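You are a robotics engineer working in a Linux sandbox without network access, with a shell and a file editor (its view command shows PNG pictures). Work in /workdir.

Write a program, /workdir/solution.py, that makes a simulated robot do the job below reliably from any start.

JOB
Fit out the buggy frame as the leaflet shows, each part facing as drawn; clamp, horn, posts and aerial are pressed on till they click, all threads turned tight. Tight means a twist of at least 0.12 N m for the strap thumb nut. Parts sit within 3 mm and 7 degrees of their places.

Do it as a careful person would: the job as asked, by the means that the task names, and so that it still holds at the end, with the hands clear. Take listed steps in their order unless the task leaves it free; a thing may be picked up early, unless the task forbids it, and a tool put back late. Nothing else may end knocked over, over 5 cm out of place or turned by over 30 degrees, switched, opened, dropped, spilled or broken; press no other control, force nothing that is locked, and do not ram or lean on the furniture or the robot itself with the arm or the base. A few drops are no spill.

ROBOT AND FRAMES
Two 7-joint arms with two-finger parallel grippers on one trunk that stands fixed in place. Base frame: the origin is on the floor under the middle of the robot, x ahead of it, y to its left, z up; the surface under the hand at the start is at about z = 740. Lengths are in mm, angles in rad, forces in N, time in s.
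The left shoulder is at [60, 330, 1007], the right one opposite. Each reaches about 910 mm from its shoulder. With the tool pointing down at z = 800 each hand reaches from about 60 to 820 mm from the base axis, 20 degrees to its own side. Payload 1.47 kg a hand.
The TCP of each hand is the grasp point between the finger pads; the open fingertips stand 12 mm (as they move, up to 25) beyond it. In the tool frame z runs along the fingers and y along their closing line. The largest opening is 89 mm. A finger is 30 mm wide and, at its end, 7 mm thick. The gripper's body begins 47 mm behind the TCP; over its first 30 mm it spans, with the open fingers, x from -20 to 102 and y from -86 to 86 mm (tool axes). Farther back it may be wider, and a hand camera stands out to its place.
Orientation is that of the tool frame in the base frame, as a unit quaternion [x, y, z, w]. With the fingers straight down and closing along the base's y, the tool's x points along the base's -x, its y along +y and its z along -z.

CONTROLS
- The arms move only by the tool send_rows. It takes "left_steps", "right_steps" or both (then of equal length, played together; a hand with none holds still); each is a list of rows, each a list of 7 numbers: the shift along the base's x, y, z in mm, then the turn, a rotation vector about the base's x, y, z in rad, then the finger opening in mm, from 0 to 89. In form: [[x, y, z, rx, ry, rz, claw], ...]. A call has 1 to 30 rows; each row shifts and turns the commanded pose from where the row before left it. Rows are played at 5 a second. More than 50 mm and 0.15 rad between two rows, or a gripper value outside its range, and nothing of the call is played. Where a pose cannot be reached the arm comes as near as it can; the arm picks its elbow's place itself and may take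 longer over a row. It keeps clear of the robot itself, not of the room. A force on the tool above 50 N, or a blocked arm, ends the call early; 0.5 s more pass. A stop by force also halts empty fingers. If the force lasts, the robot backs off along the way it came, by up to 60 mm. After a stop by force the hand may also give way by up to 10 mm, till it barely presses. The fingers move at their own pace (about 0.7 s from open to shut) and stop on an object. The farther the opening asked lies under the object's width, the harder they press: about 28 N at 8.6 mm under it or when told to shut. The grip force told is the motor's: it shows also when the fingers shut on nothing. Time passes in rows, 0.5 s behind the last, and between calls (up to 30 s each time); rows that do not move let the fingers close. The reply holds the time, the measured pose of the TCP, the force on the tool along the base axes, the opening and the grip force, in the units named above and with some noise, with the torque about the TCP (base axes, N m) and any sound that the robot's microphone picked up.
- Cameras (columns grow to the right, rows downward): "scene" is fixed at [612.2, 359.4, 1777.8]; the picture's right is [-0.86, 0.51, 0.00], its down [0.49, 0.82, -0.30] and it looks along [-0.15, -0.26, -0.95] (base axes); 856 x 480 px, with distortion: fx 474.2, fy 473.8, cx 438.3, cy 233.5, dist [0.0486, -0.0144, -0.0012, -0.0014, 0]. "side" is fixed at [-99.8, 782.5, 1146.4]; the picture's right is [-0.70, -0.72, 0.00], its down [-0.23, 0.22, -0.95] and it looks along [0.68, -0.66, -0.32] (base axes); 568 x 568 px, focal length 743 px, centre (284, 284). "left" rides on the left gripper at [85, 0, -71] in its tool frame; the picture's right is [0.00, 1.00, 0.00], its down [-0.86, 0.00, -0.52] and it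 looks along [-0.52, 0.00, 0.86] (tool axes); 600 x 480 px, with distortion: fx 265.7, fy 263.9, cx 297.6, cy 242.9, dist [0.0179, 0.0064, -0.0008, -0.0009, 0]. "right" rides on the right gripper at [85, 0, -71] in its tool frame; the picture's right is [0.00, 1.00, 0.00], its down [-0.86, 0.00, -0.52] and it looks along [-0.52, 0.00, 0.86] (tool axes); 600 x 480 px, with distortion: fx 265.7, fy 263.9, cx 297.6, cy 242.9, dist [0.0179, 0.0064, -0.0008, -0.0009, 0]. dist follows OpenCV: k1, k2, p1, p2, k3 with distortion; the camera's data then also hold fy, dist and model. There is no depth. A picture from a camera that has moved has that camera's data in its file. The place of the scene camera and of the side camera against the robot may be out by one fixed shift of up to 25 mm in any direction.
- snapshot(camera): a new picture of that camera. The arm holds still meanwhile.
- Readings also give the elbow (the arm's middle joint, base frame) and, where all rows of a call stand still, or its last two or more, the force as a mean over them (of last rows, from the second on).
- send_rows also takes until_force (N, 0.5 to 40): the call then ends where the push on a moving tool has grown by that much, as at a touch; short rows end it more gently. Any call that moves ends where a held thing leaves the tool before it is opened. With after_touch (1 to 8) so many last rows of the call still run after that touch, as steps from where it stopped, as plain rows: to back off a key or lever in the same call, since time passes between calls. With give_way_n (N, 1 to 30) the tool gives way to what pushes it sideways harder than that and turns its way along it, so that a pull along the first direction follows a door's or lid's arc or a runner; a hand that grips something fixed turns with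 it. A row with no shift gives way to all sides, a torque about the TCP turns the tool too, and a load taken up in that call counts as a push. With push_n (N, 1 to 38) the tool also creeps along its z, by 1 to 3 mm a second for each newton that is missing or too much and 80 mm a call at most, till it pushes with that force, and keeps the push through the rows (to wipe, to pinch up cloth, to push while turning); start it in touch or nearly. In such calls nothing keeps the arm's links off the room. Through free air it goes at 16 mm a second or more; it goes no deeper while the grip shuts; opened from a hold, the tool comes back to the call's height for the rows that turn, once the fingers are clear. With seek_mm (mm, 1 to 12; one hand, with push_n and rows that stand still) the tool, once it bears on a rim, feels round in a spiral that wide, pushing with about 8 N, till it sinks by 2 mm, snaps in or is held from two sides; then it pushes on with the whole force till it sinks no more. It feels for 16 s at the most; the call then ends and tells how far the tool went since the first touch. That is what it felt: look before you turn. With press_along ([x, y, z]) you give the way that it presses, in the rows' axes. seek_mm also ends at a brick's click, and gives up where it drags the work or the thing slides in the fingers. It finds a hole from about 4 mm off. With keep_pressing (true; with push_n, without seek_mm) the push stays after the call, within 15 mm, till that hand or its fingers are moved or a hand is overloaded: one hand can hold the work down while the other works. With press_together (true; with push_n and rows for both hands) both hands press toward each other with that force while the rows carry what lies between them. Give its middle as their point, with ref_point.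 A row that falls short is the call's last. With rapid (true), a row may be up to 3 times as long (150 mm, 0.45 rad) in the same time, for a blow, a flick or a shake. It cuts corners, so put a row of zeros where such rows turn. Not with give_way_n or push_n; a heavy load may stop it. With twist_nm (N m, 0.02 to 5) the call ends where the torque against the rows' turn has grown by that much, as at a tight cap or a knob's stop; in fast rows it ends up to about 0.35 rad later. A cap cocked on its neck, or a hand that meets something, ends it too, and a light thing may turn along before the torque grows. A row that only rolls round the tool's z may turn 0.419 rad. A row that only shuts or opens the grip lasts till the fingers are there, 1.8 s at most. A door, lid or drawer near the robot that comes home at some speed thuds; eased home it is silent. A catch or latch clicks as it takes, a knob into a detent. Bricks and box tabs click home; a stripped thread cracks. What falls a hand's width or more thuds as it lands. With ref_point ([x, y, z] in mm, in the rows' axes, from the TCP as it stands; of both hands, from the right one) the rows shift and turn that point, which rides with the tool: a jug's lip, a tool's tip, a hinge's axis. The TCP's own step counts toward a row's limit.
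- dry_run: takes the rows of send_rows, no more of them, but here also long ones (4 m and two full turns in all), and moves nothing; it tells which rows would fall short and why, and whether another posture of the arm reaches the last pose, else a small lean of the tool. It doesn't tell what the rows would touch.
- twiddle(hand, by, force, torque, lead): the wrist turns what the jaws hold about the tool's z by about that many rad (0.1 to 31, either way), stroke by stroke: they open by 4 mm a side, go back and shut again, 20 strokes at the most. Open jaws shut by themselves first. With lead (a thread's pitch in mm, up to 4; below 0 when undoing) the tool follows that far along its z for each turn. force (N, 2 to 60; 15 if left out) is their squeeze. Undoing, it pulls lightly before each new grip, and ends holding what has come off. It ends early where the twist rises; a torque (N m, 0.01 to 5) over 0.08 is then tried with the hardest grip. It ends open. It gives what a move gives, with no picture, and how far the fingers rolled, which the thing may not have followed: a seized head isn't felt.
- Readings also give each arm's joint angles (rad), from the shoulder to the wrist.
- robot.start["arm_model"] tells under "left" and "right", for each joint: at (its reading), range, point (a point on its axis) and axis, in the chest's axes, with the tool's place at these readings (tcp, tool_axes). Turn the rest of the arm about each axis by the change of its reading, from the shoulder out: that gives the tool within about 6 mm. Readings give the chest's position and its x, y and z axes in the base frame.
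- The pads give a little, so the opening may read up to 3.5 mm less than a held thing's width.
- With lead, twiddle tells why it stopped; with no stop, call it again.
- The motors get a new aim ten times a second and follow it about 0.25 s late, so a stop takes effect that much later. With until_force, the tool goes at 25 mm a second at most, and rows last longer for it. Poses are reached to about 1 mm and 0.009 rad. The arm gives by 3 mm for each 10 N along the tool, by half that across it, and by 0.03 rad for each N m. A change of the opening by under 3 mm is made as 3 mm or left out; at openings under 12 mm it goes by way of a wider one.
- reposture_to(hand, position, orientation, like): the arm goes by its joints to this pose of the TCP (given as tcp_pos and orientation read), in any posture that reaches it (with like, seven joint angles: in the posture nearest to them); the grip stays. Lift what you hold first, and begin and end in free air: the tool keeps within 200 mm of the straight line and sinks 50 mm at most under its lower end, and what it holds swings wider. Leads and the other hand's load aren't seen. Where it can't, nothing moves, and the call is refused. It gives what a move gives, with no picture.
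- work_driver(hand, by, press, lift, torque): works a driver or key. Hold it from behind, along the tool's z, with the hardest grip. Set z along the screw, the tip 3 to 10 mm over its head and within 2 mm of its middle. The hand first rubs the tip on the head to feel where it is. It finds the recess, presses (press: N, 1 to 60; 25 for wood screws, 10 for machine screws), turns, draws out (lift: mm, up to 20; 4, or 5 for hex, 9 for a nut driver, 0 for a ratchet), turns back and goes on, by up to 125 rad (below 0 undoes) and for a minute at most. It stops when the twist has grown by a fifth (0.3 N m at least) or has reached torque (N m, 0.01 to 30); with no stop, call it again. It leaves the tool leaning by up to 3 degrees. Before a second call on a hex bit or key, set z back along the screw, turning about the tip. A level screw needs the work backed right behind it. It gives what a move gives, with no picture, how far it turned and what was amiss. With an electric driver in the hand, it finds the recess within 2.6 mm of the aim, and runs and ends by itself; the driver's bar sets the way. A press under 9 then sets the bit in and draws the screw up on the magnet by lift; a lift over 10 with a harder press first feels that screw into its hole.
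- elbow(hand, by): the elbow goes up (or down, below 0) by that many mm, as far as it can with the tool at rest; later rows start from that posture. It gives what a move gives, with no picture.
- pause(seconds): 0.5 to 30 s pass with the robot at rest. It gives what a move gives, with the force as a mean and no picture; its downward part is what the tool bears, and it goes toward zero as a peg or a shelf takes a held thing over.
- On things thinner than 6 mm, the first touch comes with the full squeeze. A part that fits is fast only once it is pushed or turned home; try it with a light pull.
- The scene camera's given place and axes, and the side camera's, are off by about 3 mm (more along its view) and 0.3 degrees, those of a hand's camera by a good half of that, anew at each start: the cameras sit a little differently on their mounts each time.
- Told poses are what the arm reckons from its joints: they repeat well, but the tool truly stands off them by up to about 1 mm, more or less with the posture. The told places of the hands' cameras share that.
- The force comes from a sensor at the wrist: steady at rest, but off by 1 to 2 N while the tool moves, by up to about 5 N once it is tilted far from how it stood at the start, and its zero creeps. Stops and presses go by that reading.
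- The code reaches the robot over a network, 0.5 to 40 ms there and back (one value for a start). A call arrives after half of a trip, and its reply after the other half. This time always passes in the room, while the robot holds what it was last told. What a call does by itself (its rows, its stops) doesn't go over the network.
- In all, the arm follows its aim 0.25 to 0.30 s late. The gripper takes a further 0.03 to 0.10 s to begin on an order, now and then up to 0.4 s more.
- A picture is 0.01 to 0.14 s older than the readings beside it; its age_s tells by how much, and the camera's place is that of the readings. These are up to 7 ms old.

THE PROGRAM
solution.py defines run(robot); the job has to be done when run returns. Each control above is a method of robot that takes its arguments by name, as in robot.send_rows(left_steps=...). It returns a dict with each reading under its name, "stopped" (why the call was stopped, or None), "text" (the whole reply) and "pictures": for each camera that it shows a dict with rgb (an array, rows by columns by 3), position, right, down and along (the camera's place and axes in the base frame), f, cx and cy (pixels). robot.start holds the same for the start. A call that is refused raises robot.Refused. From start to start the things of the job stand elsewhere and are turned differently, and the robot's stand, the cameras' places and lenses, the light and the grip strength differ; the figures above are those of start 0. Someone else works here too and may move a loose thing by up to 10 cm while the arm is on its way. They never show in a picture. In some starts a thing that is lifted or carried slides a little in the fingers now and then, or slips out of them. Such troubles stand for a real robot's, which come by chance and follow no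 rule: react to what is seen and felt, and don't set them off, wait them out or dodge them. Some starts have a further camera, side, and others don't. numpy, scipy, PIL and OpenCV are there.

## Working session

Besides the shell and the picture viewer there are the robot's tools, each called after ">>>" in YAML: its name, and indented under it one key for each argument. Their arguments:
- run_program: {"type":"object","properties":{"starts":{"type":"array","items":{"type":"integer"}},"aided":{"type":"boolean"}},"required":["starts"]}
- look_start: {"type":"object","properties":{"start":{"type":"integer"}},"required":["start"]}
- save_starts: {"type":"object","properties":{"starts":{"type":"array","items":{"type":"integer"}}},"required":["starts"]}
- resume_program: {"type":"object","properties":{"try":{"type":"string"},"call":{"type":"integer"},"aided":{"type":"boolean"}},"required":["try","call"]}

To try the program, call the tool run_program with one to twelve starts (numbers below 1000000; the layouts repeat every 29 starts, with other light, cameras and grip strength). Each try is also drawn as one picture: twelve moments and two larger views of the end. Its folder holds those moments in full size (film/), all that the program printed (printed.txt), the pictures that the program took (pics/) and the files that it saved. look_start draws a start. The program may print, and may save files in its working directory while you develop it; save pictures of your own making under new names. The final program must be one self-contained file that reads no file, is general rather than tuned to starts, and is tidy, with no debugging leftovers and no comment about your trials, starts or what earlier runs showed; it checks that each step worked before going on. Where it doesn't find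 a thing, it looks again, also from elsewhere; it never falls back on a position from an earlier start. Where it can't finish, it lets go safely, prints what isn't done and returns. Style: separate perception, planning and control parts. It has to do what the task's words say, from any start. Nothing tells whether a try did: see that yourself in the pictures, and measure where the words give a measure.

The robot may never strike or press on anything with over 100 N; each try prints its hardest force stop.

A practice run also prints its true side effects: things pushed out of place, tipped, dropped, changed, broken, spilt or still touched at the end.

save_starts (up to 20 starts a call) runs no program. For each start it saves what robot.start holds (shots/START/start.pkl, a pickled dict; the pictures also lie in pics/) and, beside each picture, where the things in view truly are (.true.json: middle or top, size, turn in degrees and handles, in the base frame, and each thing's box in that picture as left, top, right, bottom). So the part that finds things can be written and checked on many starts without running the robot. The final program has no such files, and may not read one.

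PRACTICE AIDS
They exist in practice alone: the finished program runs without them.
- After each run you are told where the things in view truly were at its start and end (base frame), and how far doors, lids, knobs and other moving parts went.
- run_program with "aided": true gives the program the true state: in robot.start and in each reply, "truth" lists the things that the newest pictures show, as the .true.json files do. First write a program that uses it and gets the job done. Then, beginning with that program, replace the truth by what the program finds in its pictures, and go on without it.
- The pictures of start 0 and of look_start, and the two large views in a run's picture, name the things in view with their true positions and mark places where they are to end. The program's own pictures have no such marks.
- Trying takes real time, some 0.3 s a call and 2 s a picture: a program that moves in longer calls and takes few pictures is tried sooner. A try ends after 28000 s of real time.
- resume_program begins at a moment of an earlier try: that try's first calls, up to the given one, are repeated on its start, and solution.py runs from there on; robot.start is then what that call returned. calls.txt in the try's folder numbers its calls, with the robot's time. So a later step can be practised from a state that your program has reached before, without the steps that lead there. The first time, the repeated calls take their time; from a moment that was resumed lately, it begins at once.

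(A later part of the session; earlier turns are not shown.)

```bash
cd /workdir; cat dev/src/f_control.py
```

```text
# ======================================================================================
# Control
# ======================================================================================

class Mishap(Exception):
    """A move or a check went wrong; the step can be tried anew."""


class Hand:
    """One arm with its gripper and camera."""

    def __init__(self, robot, side):
        self.robot, self.side = robot, side
        self.out = 1 if side == "left" else -1
        self.arm = Arm(robot.start, side)
        self.thing = self.hold = self.width = None  # what it holds, its pose in the tool's axes, its width
        self.read(robot.start)
        self.camera = Camera()
        self.claw = 89.0
        self.parked = False

    def read(self, reply):
        self.reply = reply
        orientation = Rotation.from_quat(reply[self.side + "_orientation"])
        self.tool = pose(reply[self.side + "_tcp_pos"], orientation.as_matrix())
        self.angles = np.array(reply[self.side + "_joint angles"])
        self.opening = reply[self.side + "_opening"]
        self.load = reply[self.side + "_contact_force"][2]
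        if self.thing:
            self.thing.place = self.tool @ self.hold
        return reply["stopped"]

    def play(self, tools, claw=None, **options):
        """Goes through poses of the tool, one for each row; tells why it stopped early, if it did."""
        self.claw = self.claw if claw is None else float(np.clip(claw, 0, 89))
        self.parked = False
        rows = [[*(b[:3, 3] - a[:3, 3]), *rotvec_of(b[:3, :3] @ a[:3, :3].T), self.claw]
                for a, b in zip([self.tool] + tools, tools)]
        for first in range(0, len(rows), 30):
            stopped = self.read(self.robot.send_rows(**{self.side + "_steps": rows[first:first + 30]}, **options))
            if stopped:
                return stopped
        return None

    def follow(self, tools, claw=None):
        """Goes through poses in free air and comes to rest at the last one."""
        stopped = self.play(tools + tools[-1:], claw)
        if stopped:
            raise Mishap(f"the {self.side} hand was stopped: {stopped}")
        if np.linalg.norm(self.tool[:3, 3] - tools[-1][:3, 3]) > 6 or angle_between(self.tool, tools[-1]) > 0.06:
            raise Mishap(f"the {self.side} hand fell short")

    def go(self, goal, claw=None, step=30):
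        self.follow(between(self.tool, goal, step=step) or [goal], claw)

    def feel(self, goal, force, step):
        """Goes to a pose till it touches; tells whether it did."""
        return bool(self.play(between(self.tool, goal, step=step) or [goal], until_force=force))

    def ease(self, unloaded):
        """Rises till the tool hardly presses any more."""
        for _ in range(5):
            if self.load > unloaded + 2.5:
                note("ease", self.load, unloaded, self.tool[:3, 3])  # DEV
                self.play([shifted(self.tool, 0.45 * (self.load - unloaded) * Z)] * 2)

    def seek(self):
        """Feels round for a hole that the held thing stands over."""
        unloaded = self.load
        self.play([self.tool] * 4, push_n=10, seek_mm=4, press_along=[0, 0, -1])
        note("seek", self.load, self.tool[:3, 3], brief(self.reply))  # DEV
        self.read(self.robot.pause(seconds=0.5))
        note("paused", self.load, self.tool[:3, 3])  # DEV
        self.ease(unloaded)

    def press(self):
        """Presses straight down, from a touch; tells whether it heard a click."""
        unloaded = self.load
        self.feel(shifted(self.tool, -45 * Z), 39, 1.5)
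        note("press", self.reply[self.side + "_contact_force"], brief(self.reply))  # DEV
        clicked = "heard" in self.reply
        self.ease(unloaded)
        return clicked

    def grip(self, claw):
        self.play([self.tool] * 2, claw)

    def look(self):
        picture = self.robot.snapshot(camera=self.side)["pictures"][self.side]
        return View(picture, self.camera, self.tool, self.opening)

    def raise_elbow(self):
        if abs(self.angles[2]) > 0.5:
            self.read(self.robot.elbow(hand=self.side, by=150))


class Job:
    """Fits the parts one after the other."""

    # Where the left hand looks from at first: place, yaw and lean. The right one mirrors it.
    SURVEY = [((340, 130, 980), 0, 0), ((340, 390, 980), 0.6, 0), ((540, 300, 1000), 1.57, 0),
              ((540, 50, 1000), 1.57, 0), ((590, 130, 1040), 3.14, 0.42), ((590, 400, 1040), 3.14, 0.42)]

    def __init__(self, robot):
        self.robot = robot
        self.hands = {side: Hand(robot, side) for side in ("left", "right")}
        self.scene, self.done = None, []
        self.last_seen, self.false_leads = {}, {}

    # ---- getting about

    def travel(self, hand, goal, claw=None):
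        for other in self.hands.values():
            if other is not hand:
                self.park(other)
        self.move(hand, goal, claw)

    def move(self, hand, goal, claw=None):
        hand.raise_elbow()
        if self.scene is None:
            winding = hand.arm.winding(hand.tool, hand.angles, goal, hand.arm.solve(goal[None])[0][0])
            return hand.follow(between(hand.tool, goal, winding) or [goal], claw)
        load = few_points(hand.thing.kind.shape, hand.hold, 150) if hand.thing else None
        opening = hand.opening if claw is None else max(claw, hand.opening)
        hand.follow(way(hand.arm, hand.tool, hand.angles, goal, opening, load,
                        Terrain(self.scene, hand.thing)) or [goal], claw)

    def park(self, hand):
        if not hand.parked:
            yaw = hand.out * np.clip(hand.out * lean_and_yaw(hand.tool)[1], 0.5, 3.0)
            self.move(hand, tool_pose((330, 490 * hand.out, 1000), yaw))
            hand.parked = True

    # ---- looking

    def survey(self):
        views = []
        for hand in self.hands.values():
            own = []
            for (x, y, z), yaw, lean in self.SURVEY:
                self.travel(hand, tool_pose((x, y * hand.out, z), yaw * hand.out, -lean * Y), 89)
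                own.append(hand.look())
            hand.camera.calibrate(own)
            views += own
        self.scene = Scene(views, 740.0)
        self.scene.take_stock(views)
        if not self.scene.named("frame"):
            raise Mishap("the frame is not found")

    def look_at(self, point, distance, earlier=()):
        """A view of a point by whichever hand gets there best; a hand that holds something keeps the turn."""
        hands = [hand for hand in self.hands.values() if hand.thing] or self.hands.values()
        hand, tool = vantage(hands, Terrain(self.scene), point, distance, [view.eye for view in earlier])
        if hand is None:
            return []
        self.travel(hand, tool, None if hand.thing else 89)
        return [hand.look()]

    def hunt(self, name):
        """Looks for a thing round where it was last, and then all over the table."""
        scene = self.scene
        middle = scene.named("frame")[0].middle * (1, 1, 0) + scene.level * Z
        last = self.last_seen.get(name, middle)
        points = [middle + (x, y, 0) for x in (-220, -30, 160) for y in (-350, -120, 110, 340)]
        points.sort(key=lambda point: np.linalg.norm(point - last))
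        views = []
        for point in [last * (1, 1, 0) + scene.level * Z] * 2 * (name in self.last_seen) + points:
            views += self.look_at(point, 270, views[-1:])
            if views:
                scene.review(views[-1], point)
                region = ROUGH.around(point, 220) * ROUGH.grown(scene.top, 16) * (scene.unknown < scene.level + 60)
                for place in self.false_leads.get(name, []):
                    region *= 1 - ROUGH.around(place, 25)
                if scene.find([name], views[-1:], region, 0.5, usual=False):
                    return
        raise Mishap(f"the {name} is not found")

    def forget(self, thing):
        self.scene.things.remove(thing)
        self.last_seen[thing.name] = thing.middle

    def check_frame(self, view, near, play):
        """Brings the frame's pose up to date from a close view; tells whether that shows it."""
        frame = self.scene.named("frame")[0]
        fit = fit_pose(frame.kind.shape, frame.place, [view], play * np.array([1, 1, 0.2, 0.001, 0.001, 0.006]),
                       [view.gripper + self.scene.bodies(frame)], pivot=carry(inverse(frame.place), near),
                       reach=int(3 + 4 * play))
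        note_fit("frame", fit, frame.place, near)  # DEV
        if fit.share > 0.35:
            self.scene.move_frame(fit.place)
        return fit.share > 0.35

    def find_frame(self):
        """Looks for the frame from high above."""
        frame = self.scene.named("frame")[0]
        found = search("frame", frame.kind.rests, self.look_at(frame.middle, 300), ROUGH.around(frame.middle, 170),
                       np.full(ROUGH.size, self.scene.level), [], 4)
        if found and found[0].score > 0.3:
            self.scene.move_frame(found[0].place)

    def check_hold(self, hand, view):
        """Measures how the held thing lies in the fingers; its depth is kept unless it clearly slid."""
        thing, pads = hand.thing, (fingertip(hand.opening) - 6) * Z
        firm, slid = (fit_pose(thing.kind.shape, thing.place, [view], freedom, [view.gripper + self.scene.bodies(thing)],
                               hand.tool[:3, :3], carry(inverse(hand.hold), pads), reach)
                      for freedom, reach in (((1.5, 0.6, 0.15, 0.012, 0.05, 0.015), 10),
                                             ((4, 0.6, 4, 0.02, 0.2, 0.02), 24)))
        [note_fit(n, Fit(inverse(hand.tool) @ f.place, f.share, f.count), hand.hold, pads) for n, f in (("firm", firm), ("slid", slid))]; note()  # DEV
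        fit = slid if slid.share > firm.share + 0.15 else firm
        if fit.share > 0.4:
            hand.hold, thing.place = inverse(hand.tool) @ fit.place, fit.place

    # ---- picking up and putting down

    def plan(self, thing, step, held=None):
        leg = Planner(self.hands, self.scene, thing, step, held).plan()
        if leg is None:
            raise Mishap(f"there is no way to take the {thing.name} to its seat")
        return leg

    def study(self, thing):
        """Fits a thing that may lean to two close views."""
        views = self.look_at(thing.middle, 170)
        views += self.look_at(thing.middle, 170, views)
        before = thing.place  # DEV
        if not views or not self.scene.refit(thing, views):
            self.forget(thing)
            raise Mishap(f"the {thing.name} is not where it was")
        note_fit("studied", Fit(thing.place, thing.score), before, thing.middle)  # DEV

    def approach(self, thing, step):
        """Brings a hand over the thing and measures where that lies; gives the leg to go with it."""
        if self.scene.unsettled(thing):
            self.study(thing)
        leg = self.plan(thing, step)
        for _ in range(4):
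            hand = self.hands[leg.side]
            self.travel(hand, leg.source @ leg.grip @ pose(-60 * Z), min(leg.width + 34, 89))
            view = hand.look()
            self.scene.review(view, thing.middle, thing)
            before = thing.place
            if not self.scene.refit(thing, [view]):
                self.forget(thing)
                self.scene.find([thing.name], [view], ROUGH.around(thing.middle, 130), 0.6)
                raise Mishap(f"the {thing.name} is not where it was")
            note_fit("lying", Fit(thing.place, thing.score), before, thing.middle)  # DEV
            leg.source = thing.place @ inverse(before) @ leg.source
            if (np.linalg.norm(thing.place[:3, 3] - before[:3, 3]) < 12 and angle_between(thing.place, before) < 0.2
                    and Terrain(self.scene, thing).admits((leg.source @ leg.grip)[None], np.array([leg.width]), PLAY, 0)):
                return leg
            leg = self.plan(thing, step)
        raise Mishap(f"no grip on the {thing.name} holds good")

    def pick(self, thing, leg):
        hand = self.hands[leg.side]
        goal = leg.source @ leg.grip
        hand.go(goal @ pose(-45 * Z), leg.width + PLAY)
        touched = hand.feel(goal, 4, 4)
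        if np.linalg.norm(hand.tool[:3, 3] - goal[:3, 3]) < 3:
            if touched:
                hand.go(shifted(hand.tool, 0.8 * Z))
            hand.grip(0)
            note("grip", leg.width, hand.opening, touched)  # DEV
            if leg.width - 4 < hand.opening < leg.width + 2:
                off = carry(inverse(hand.tool), goal[:3, 3]) * (1, 0, 1)
                hand.thing, hand.hold, hand.width = thing, pose(off) @ inverse(leg.grip), leg.width
                hand.follow(between(hand.tool, shifted(hand.tool, 16 * Z), step=6) + [shifted(hand.tool, 45 * Z)])
                return self.check_hold(hand, hand.look())
            hand.grip(max(leg.width, hand.opening) + PLAY)
        hand.go(hand.tool @ pose(-60 * Z))
        self.forget(thing)
        raise Mishap(f"the fingers missed the {thing.name}")

    def let_go(self, hand):
        """Opens as far as there is room, and backs off along the fingers."""
        terrain, width = Terrain(self.scene, hand.thing), np.array([hand.width])
        hand.thing = None
        hand.grip(hand.width + next((play for play in (PLAY, 8) if terrain.admits(hand.tool[None], width, play)),
                                    RELEASE))
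        hand.follow([hand.tool @ pose(-back * Z) for back in (5, 15, 35, 60)])

    def put(self, hand, target):
        thing = hand.thing
        self.travel(hand, shifted(target, 30 * Z) @ inverse(hand.hold))
        self.check_hold(hand, hand.look())
        goal = target @ inverse(hand.hold)
        hand.go(shifted(goal, 8 * Z))
        touched = hand.feel(shifted(goal, -2 * Z), 3, 1)
        note("put", touched, (hand.tool[:3, 3] - goal[:3, 3]).round(1))  # DEV
        self.let_go(hand)
        self.forget(thing)
        views = self.look_at(thing.middle, 170)
        views += self.look_at(thing.middle, 170, views)
        found = self.scene.find([thing.name], views, ROUGH.around(thing.middle, 50), 0.55, usual=False)
        for thing in found:
            self.scene.refit(thing, views)
        note([(t.score, t.place[2, :3].round(2)) for t in found])  # DEV

    # ---- seating

    def aim(self, hand, step, variant, play):
        """Measures the frame and the held thing in one view; gives the tool's pose that seats the thing."""
        view = hand.look()
        if not self.check_frame(view, self.scene.seat(step)[:3, 3], play) and play > 1:
            self.find_frame()
            raise Mishap("the frame was not where it had been")
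        self.check_hold(hand, view)
        return self.scene.seat(step) @ variant @ inverse(hand.hold)

    def seat(self, hand, target, step):
        thing, variant = hand.thing, inverse(self.scene.seat(step)) @ target
        self.travel(hand, shifted(target, (step.entry + 25) * Z) @ inverse(hand.hold))
        goal = self.aim(hand, step, variant, 3)
        for _ in range(3):
            hand.go(shifted(goal, (step.entry + 4) * Z))
            goal = self.aim(hand, step, variant, 0.5)
            if np.linalg.norm((hand.tool[:2, 3] - goal[:2, 3])) < 0.8 and angle_between(hand.tool, goal) < 0.02:
                break
        hand.go(shifted(goal, (step.entry + 3) * Z))
        touched = hand.feel(shifted(goal, -3 * Z), 4, 1.5)
        note("down", touched, (hand.tool[:3, 3] - goal[:3, 3]).round(1), hand.reply[hand.side + "_contact_force"])  # DEV
        if hand.tool[2, 3] - goal[2, 3] > 0.6 * step.entry and step.fastening != "thread":
            hand.seek()
            note("sought", (hand.tool[:3, 3] - goal[:3, 3]).round(1))  # DEV
        if step.fastening == "click" and not step.crown:
            clicked = hand.press()
            note("pressed", clicked, (hand.tool[:3, 3] - goal[:3, 3]).round(1))  # DEV
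        if step.fastening == "thread":
            for _ in range(4):
                hand.read(self.robot.twiddle(hand=hand.side, by=31, force=15, torque=0.2, lead=1.0))
                note("twiddled", (hand.tool[:3, 3] - goal[:3, 3]).round(1), brief(hand.reply))  # DEV
                if hand.reply["stopped"]:
                    break
        self.let_go(hand)
        if step.crown:
            tool = tool_pose(carry(self.scene.seat(step), step.crown) + fingertip(0) * Z, lean_and_yaw(hand.tool)[1])
            hand.go(shifted(tool, 40 * Z), 0)
            hand.go(shifted(tool, (step.entry + 4) * Z))
            hand.feel(shifted(tool, -3 * Z), 3, 1.5)
            note("on crown", (hand.tool[:3, 3] - tool[:3, 3]).round(1))  # DEV
            clicked = hand.press()
            note("pressed", clicked, (hand.tool[:3, 3] - tool[:3, 3]).round(1))  # DEV
            hand.go(shifted(tool, 45 * Z))
            hand.grip(60)
        thing.seated = True
        view = hand.look()
        self.check_frame(view, goal[:3, 3], 3)
        fit = fit_pose(thing.kind.shape, self.scene.seat(step), [view], (1.5, 1.5, 0.5, 0.02, 0.02, 0.05),
                       [view.gripper + self.scene.bodies(thing)])
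        note_fit("seated", fit, self.scene.seat(step), goal[:3, 3]); note(true_places(hand.reply, self.scene, thing))  # DEV
        thing.place = fit.place

    def advance(self, step):
        """Takes a step's part one leg on its way; tells whether it is seated then."""
        hand = next((hand for hand in self.hands.values() if hand.thing), None)
        if hand is None:
            if all(thing.seated for thing in self.scene.named(step.name)):
                self.hunt(step.name)
            thing = min((thing for thing in self.scene.named(step.name) if not thing.seated),
                        key=lambda thing: np.linalg.norm(thing.middle - self.scene.seat(step)[:3, 3]))
            leg = self.approach(thing, step)
            hand = self.hands[leg.side]
            note(f"\n== {step.name}: {leg.side} w{leg.width} last {leg.last} t={hand.reply['clock']}", [round(np.degrees(np.arccos(np.clip(-(p @ leg.grip)[2, 2], -1, 1)))) for p in (leg.source, leg.target)])  # DEV
            self.pick(thing, leg)
        else:
            leg = self.plan(hand.thing, step, Leg(hand.side, inverse(hand.hold), hand.width))
        if leg.last:
            self.seat(hand, leg.target, step)
        else:
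            self.put(hand, leg.target)
        return leg.last

    def fit(self, step):
        for _ in range(6):
            try:
                if self.advance(step):
                    return
            except Mishap as mishap:
                print(f"!! {step.name}: {mishap}")
                for hand in self.hands.values():
                    if hand.thing and abs(hand.opening - hand.width) > 4:
                        self.forget(hand.thing)
                        hand.thing = None
        raise Mishap(f"the {step.name} could not be fitted")


def run(robot):
    job = Job(robot)
    job.survey()
    for step in STEPS:
        job.fit(step)
    for hand in job.hands.values():
        job.park(hand)
```

```bash
cd /workdir; cat dev/hook.py; cat dev/lib.py; cat dev/t_plan.py; ls runs | tail -30; free -g; nproc
```

```text
# ---- dev hook (not part of the final program)
import pickle as _pk, traceback as _tb, time as _time, builtins as _b
np.set_printoptions(suppress=True,linewidth=200)
_looks=[]; _job=[]; _log=open('log.txt','w'); _calls=[0]
def note(*a,end='\n'): _b.print(*a,end=end,file=_log,flush=True)
def print(*a,**k): note(*a); _b.print(*a,**k)
def note_fit(name,fit,before,near):
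    change=fit.place@inverse(before)
    note(f"{name} {fit.share:.2f}/{fit.count}",*(carry(change,near)-near).round(1),"|",*np.degrees(rotvec_of(change[:3,:3])).round(1),end="; ")
def brief(r): return ' / '.join(l for l in r['text'].split('\n') if not l.startswith(('left_','right_','chest','clock','truth','left joints','right joints')))[:500]
def true_places(r,scene,thing):
    T=r.get('truth') or []
    if not T: return ''
    t=min(T,key=lambda t:np.linalg.norm(thing.middle-t['centre']))
    return f"TRUE {t['name']} {carry(inverse(scene.named('frame')[0].place),t['centre']).round(1)} tilt {t.get('tilt')} yaw {t['yaw']}"
class _Counting:
    def __init__(s,robot,start): s._r=robot; s.start=start; s.Refused=robot.Refused
    def __getattr__(s,name):
        f=getattr(s._r,name)
        def g(**k):
            _calls[0]+=1
            r=f(**k)
            if r.get('stopped') and 'until_force' not in k: note(f'[call {_calls[0]} {name} stopped: {r["stopped"]}]')
            return r
        return g
def _state(hand):
    sc=_job[0].scene
    return dict(things=[(t.name,t.place.copy(),t.score,t.seated) for t in sc.things] if sc else [],
                held=sc.things.index(hand.thing) if hand.thing else None,hold=None if hand.hold is None else hand.hold.copy())
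_look=Hand.look
def _hlook(self):
    cam=copy.copy(self.camera)
    v=_look(self)
    _looks.append(dict(side=self.side,mount=cam.mount,table=cam.table,window=cam.window,opening=self.opening,tool=self.tool,angles=self.angles,before=_state(self),truth=self.reply.get('truth')))
    note(f'#{len(_looks)-1}',end=' ')
    return v
Hand.look=_hlook
_play=Hand.play
def _hplay(self,*a,**k):
    if _looks and 'after' not in _looks[-1]: _looks[-1]['after']=_state(_job[0].hands[_looks[-1]['side']])
    return _play(self,*a,**k)
Hand.play=_hplay
def _scene_dict(sc): return {k:v for k,v in sc.__dict__.items() if k!='things'} if sc else None
def _plain(r): return {k:v for k,v in r.items() if k!='pictures'}
_init=Job.__init__
_saved=_pk.load(open(RESUME,'rb')) if RESUME else None
def _jinit(self,robot):
    _init(self,_Counting(robot,_saved['start'] if _saved else robot.start)); _job.append(self)
Job.__init__=_jinit
def _checkpoint(job,label):
    hands={s:dict(cam=h.camera.__dict__,reply=_plain(h.reply),parked=h.parked,claw=h.claw) for s,h in job.hands.items()}
    _pk.dump(dict(start=_plain(job.robot.start),calls=_calls[0],scene=_scene_dict(job.scene),hands=hands,done=_done,
                  things=[(t.name,t.place,t.score,t.seated) for t in job.scene.things]),open(f'state{label}.pkl','wb'))
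    note(f'<<state{label} call {_calls[0]} clock {max(h.reply["clock"] for h in job.hands.values())} real {_time.time()-_t0:.0f} cpu {_time.process_time():.0f}>>')
_done=[]; _t0=_time.time()
_survey=Job.survey
def _hsurvey(self):
    if not _saved:
        _survey(self); note('missing',self.scene.missing()); return _checkpoint(self,'S')
    _calls[0]=_saved['calls']; _done.extend(_saved['done'])
    self.scene=Scene.__new__(Scene); self.scene.__dict__.update(_saved['scene']); self.scene.things=[Thing(*t) for t in _saved['things']]
    for t in self.scene.things: t.place=pose(t.place[:3,3],Rotation.from_matrix(t.place[:3,:3]).as_matrix())
    for s,h in self.hands.items():
        d=_saved['hands'][s]; h.camera.__dict__.update(d['cam']); h.read(d['reply']); h.parked,h.claw=d['parked'],d['claw']
Job.survey=_hsurvey
_fit=Job.fit
def _hfit(self,step):
    i=[k for k,s in enumerate(STEPS) if s is step][0]
    if i in _done or (ONLY is not None and i not in ONLY): return
    _fit(self,step); _done.append(i); _checkpoint(self,i)
Job.fit=_hfit
_run=run
def run(robot):
    try: _run(robot)
    except Exception: print(_tb.format_exc()[-900:])
    finally:
        if _looks and 'after' not in _looks[-1]: _looks[-1]['after']=_state(_job[0].hands[_looks[-1]['side']])
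        _pk.dump((_looks,_scene_dict(_job[0].scene),_plain(_job[0].robot.start)),open('looks.pkl','wb'))
import glob,os,json,sys
for _f in sorted(glob.glob('/workdir/dev/src/*.py')):
    exec(compile(open(_f).read(),_f,'exec'))
def loadpic(path):
    p=json.load(open(path[:-4]+'.json')); p['rgb']=cv2.imread(path)[...,::-1].copy(); return p
def draw(view,shape,place,others=(),k=3,pad=15,im=None):
    o=Outline(view,shape,place,others)
    if not len(o.local): return np.zeros((10,10,3),np.uint8)
    off,tr=o.offsets(o.strengths(3),np.zeros(len(o.local)),1.2)
    lo=np.maximum(o.pixels.min(0)-pad,0).astype(int); hi=(o.pixels.max(0)+pad).astype(int)
    im=np.clip(255*(np.clip(view.rgb[lo[1]:hi[1],lo[0]:hi[0],::-1],0,255)/255)**0.75,0,255).astype(np.uint8)
    if k>20: k=k/max(im.shape[:2])
    im=cv2.resize(im,None,fx=k,fy=k,interpolation=cv2.INTER_CUBIC)
    for p,t,f in zip(o.pixels,tr,off):
        q=((p-lo+0.5)*k-0.5)
        cv2.circle(im,tuple(int(round(v)) for v in q),1,(0,255,0) if t>0.3 and abs(f)<1 else (255,0,255),-1)
    return im
import pickle,time
np.set_printoptions(suppress=True,linewidth=200,precision=3)
def quat_pose(p,q): return pose(p,Rotation.from_quat(q).as_matrix())
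def load_survey(s,run='012',verbose=False):
    st,log=pickle.load(open(f'/workdir/runs/{run}_start{s}/survey.pkl','rb')); views=[]; cams={}
    for h in ('left','right'):
        cam=cams[h]=Camera()
        vs=[View(p,cam,T,o) for side,p,T,o,q in log if side==h]
        fit=cam.calibrate([v for v in vs if v.opening>88])
        for v in vs: v.place=v.tool@cam.mount
        C=inverse(Camera().mount)@cam.mount
        if verbose: print(s,h,'share',round(fit.share,2),fit.count,'corr',C[:3,3],rotvec_of(C[:3,:3])*1000,'mount',cam.mount[:3,3])
        views+=vs
    return st,views,cams
TRUE={'servo':'steering servo','receiver':'receiver','controller':'speed controller','motor':'buggy motor','pack':'drive pack','horn':'servo horn','clamp':'motor clamp','buffer':'front buffer','strap':'pack strap','brace':'buffer brace','nut':'strap thumb nut','tall stay':'tall blue damper stay','short stay':'short red damper stay','post':'body post'}
def truth(s):
    T={}
    for f in glob.glob(f'/workdir/shots/{s%29}/pics/000_*.true.json'):
        for t in json.load(open(f))['things']: T[(t['name'],tuple(t['centre']))]=t
    return list(T.values())
def off_truth(th,T):
    c=[t for t in T if t['name']==TRUE.get(th.name)]
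    if not c: return f'{th.middle.round(0)} {np.degrees(yaw_of(th.place)):.0f}'
    t=min(c,key=lambda t:np.linalg.norm(th.middle-t['centre'])); d=np.linalg.norm(th.middle-t['centre'])
    return f'{d:.1f}'
class Run:
    def __init__(s,name):
        s.dir=glob.glob(f'/workdir/runs/{name}*')[0]; s.looks,s.scene_dict,s.start=pickle.load(open(s.dir+'/looks.pkl','rb'))
        s.files=[f for f in sorted(glob.glob(s.dir+'/pics/*.png'),key=lambda f:int(os.path.basename(f).split('_')[0])) if not os.path.basename(f).startswith('000') and ('left' in f or 'right' in f)]
        s.files=s.files[len(s.files)-len(s.looks):]
    def view(s,n):
        l=s.looks[n]; cam=Camera.__new__(Camera); cam.__dict__.update({k:l[k] for k in ('mount','table','window')})
        return View(loadpic(s.files[n]),cam,l['tool'],l['opening'])
    def scene(s,n,when='before'):
        l=s.looks[n]; d=l.get(when) or s.looks[n+1]['before']; sc=Scene.__new__(Scene); sc.__dict__.update(s.scene_dict); sc.things=[Thing(*t) for t in d['things']]
        held=None
        if d['held'] is not None: held=sc.things[d['held']]; held.place=l['tool']@d['hold']
        return sc,held
def tile(ims,cols,size=330):
    out=[]
    for im in ims:
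        k=size/max(im.shape[:2]); im=cv2.resize(im,None,fx=k,fy=k) if abs(k-1)>0.02 else im
        t=np.zeros((size,size,3),np.uint8); t[:im.shape[0],:im.shape[1]]=im[:size,:size]; out.append(t)
    while len(out)%cols: out.append(out[0]*0)
    return np.vstack([np.hstack(out[i:i+cols]) for i in range(0,len(out),cols)])

def told_place(picture):
    u, _, v = np.linalg.svd(np.array([picture["right"], picture["down"], picture["along"]]).T)
    return pose(picture["position"], u @ v)
def note(*a,end='\n'):
    if os.environ.get('NOTE'): print(*a,end=end)
def note_fit(name,fit,before,near):
    change=fit.place@inverse(before)
    print(f"{name} {fit.share:.2f}/{fit.count}",*(carry(change,near)-near).round(1),"|",*np.degrees(rotvec_of(change[:3,:3])).round(1),end="; ")
def load_state(name):
    d=pickle.load(open(f'/workdir/runs/{name}.pkl','rb')); sc=Scene.__new__(Scene); sc.__dict__.update(d['scene']); sc.things=[Thing(*t) for t in d['things']]
    R=type('R',(),{'start':d['start']}); hands={h:Hand(R,h) for h in ('left','right')}
    for s,h in hands.items(): h.read(d['hands'][s]['reply']); h.parked=d['hands'][s]['parked']; h.camera.__dict__.update(d['hands'][s]['cam'])
    return sc,hands
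from lib import *
def load_scene(s):
    d=pickle.load(open(f'out/scene{s%29}.pkl','rb')); sc=Scene.__new__(Scene); sc.__dict__.update(d); sc.things=[Thing(*t) for t in d['things']]
    st=pickle.load(open(f'shots/{s%29}/start.pkl','rb'))
    R=type('R',(),{'start':st})
    return sc,{h:Hand(R,h) for h in ('left','right')}
def desc(l):
    t=lambda p:int(round(np.degrees(np.arccos(np.clip(-(p@l.grip)[2,2],-1,1)))))
    return f"{l.side[0]}{l.width:.0f}:{t(l.source)}/{t(l.target)}({l.cost:.0f})"
if __name__=='__main__':
  for s in [int(a) for a in sys.argv[2:]]:
    sc,arms=load_scene(s); out=[]; T0=time.time()
    for step in STEPS:
        th=[t for t in sc.named(step.name) if not t.seated]
        if not th: out.append(step.name+' MISSING'); continue
        th=th[0]; txt=step.name+' '; t0=time.time()
        for k in range(4):
            l=Planner(arms,sc,th,step).plan()
            if not l: txt+='NONE'; break
            txt+=desc(l)
            if l.last: break
            th.place=l.target
            down=-th.place[2,:3]; d=max(th.kind.rests,key=lambda r:unit(r)@down)
            th.place=th.kind.resting(d,*th.middle[:2],740,0); th.place=turned(th.place,Z*yaw_of(l.target@inverse(th.place)),th.middle)
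        th.place=sc.seat(step); th.seated=True
        dt=time.time()-t0
        if os.environ.get("V"): print(txt,round(dt,1),flush=True)
        if k or dt>4 or not l or l.cost>6: out.append(txt+f' {dt:.0f}s')
    print(s,round(time.time()-T0),' | '.join(out))
012_start0
012_start22
012_start24
012_start28
012_start3
012_start4
012_start6
012_start7
013_start0
014_start0
015_start0
016_start0
017_start0
018_start0
019_start0
020_start0
021_start0
022_start0
023_start30
023_start31
023_start35
023_start37
023_start39
023_start40
023_start45
023_start46
023_start47
023_start49
023_start50
023_start57
               total        used        free      shared  buff/cache   available
Mem:               3           0           3           0           0           3
Swap:              0           0           0
2
```

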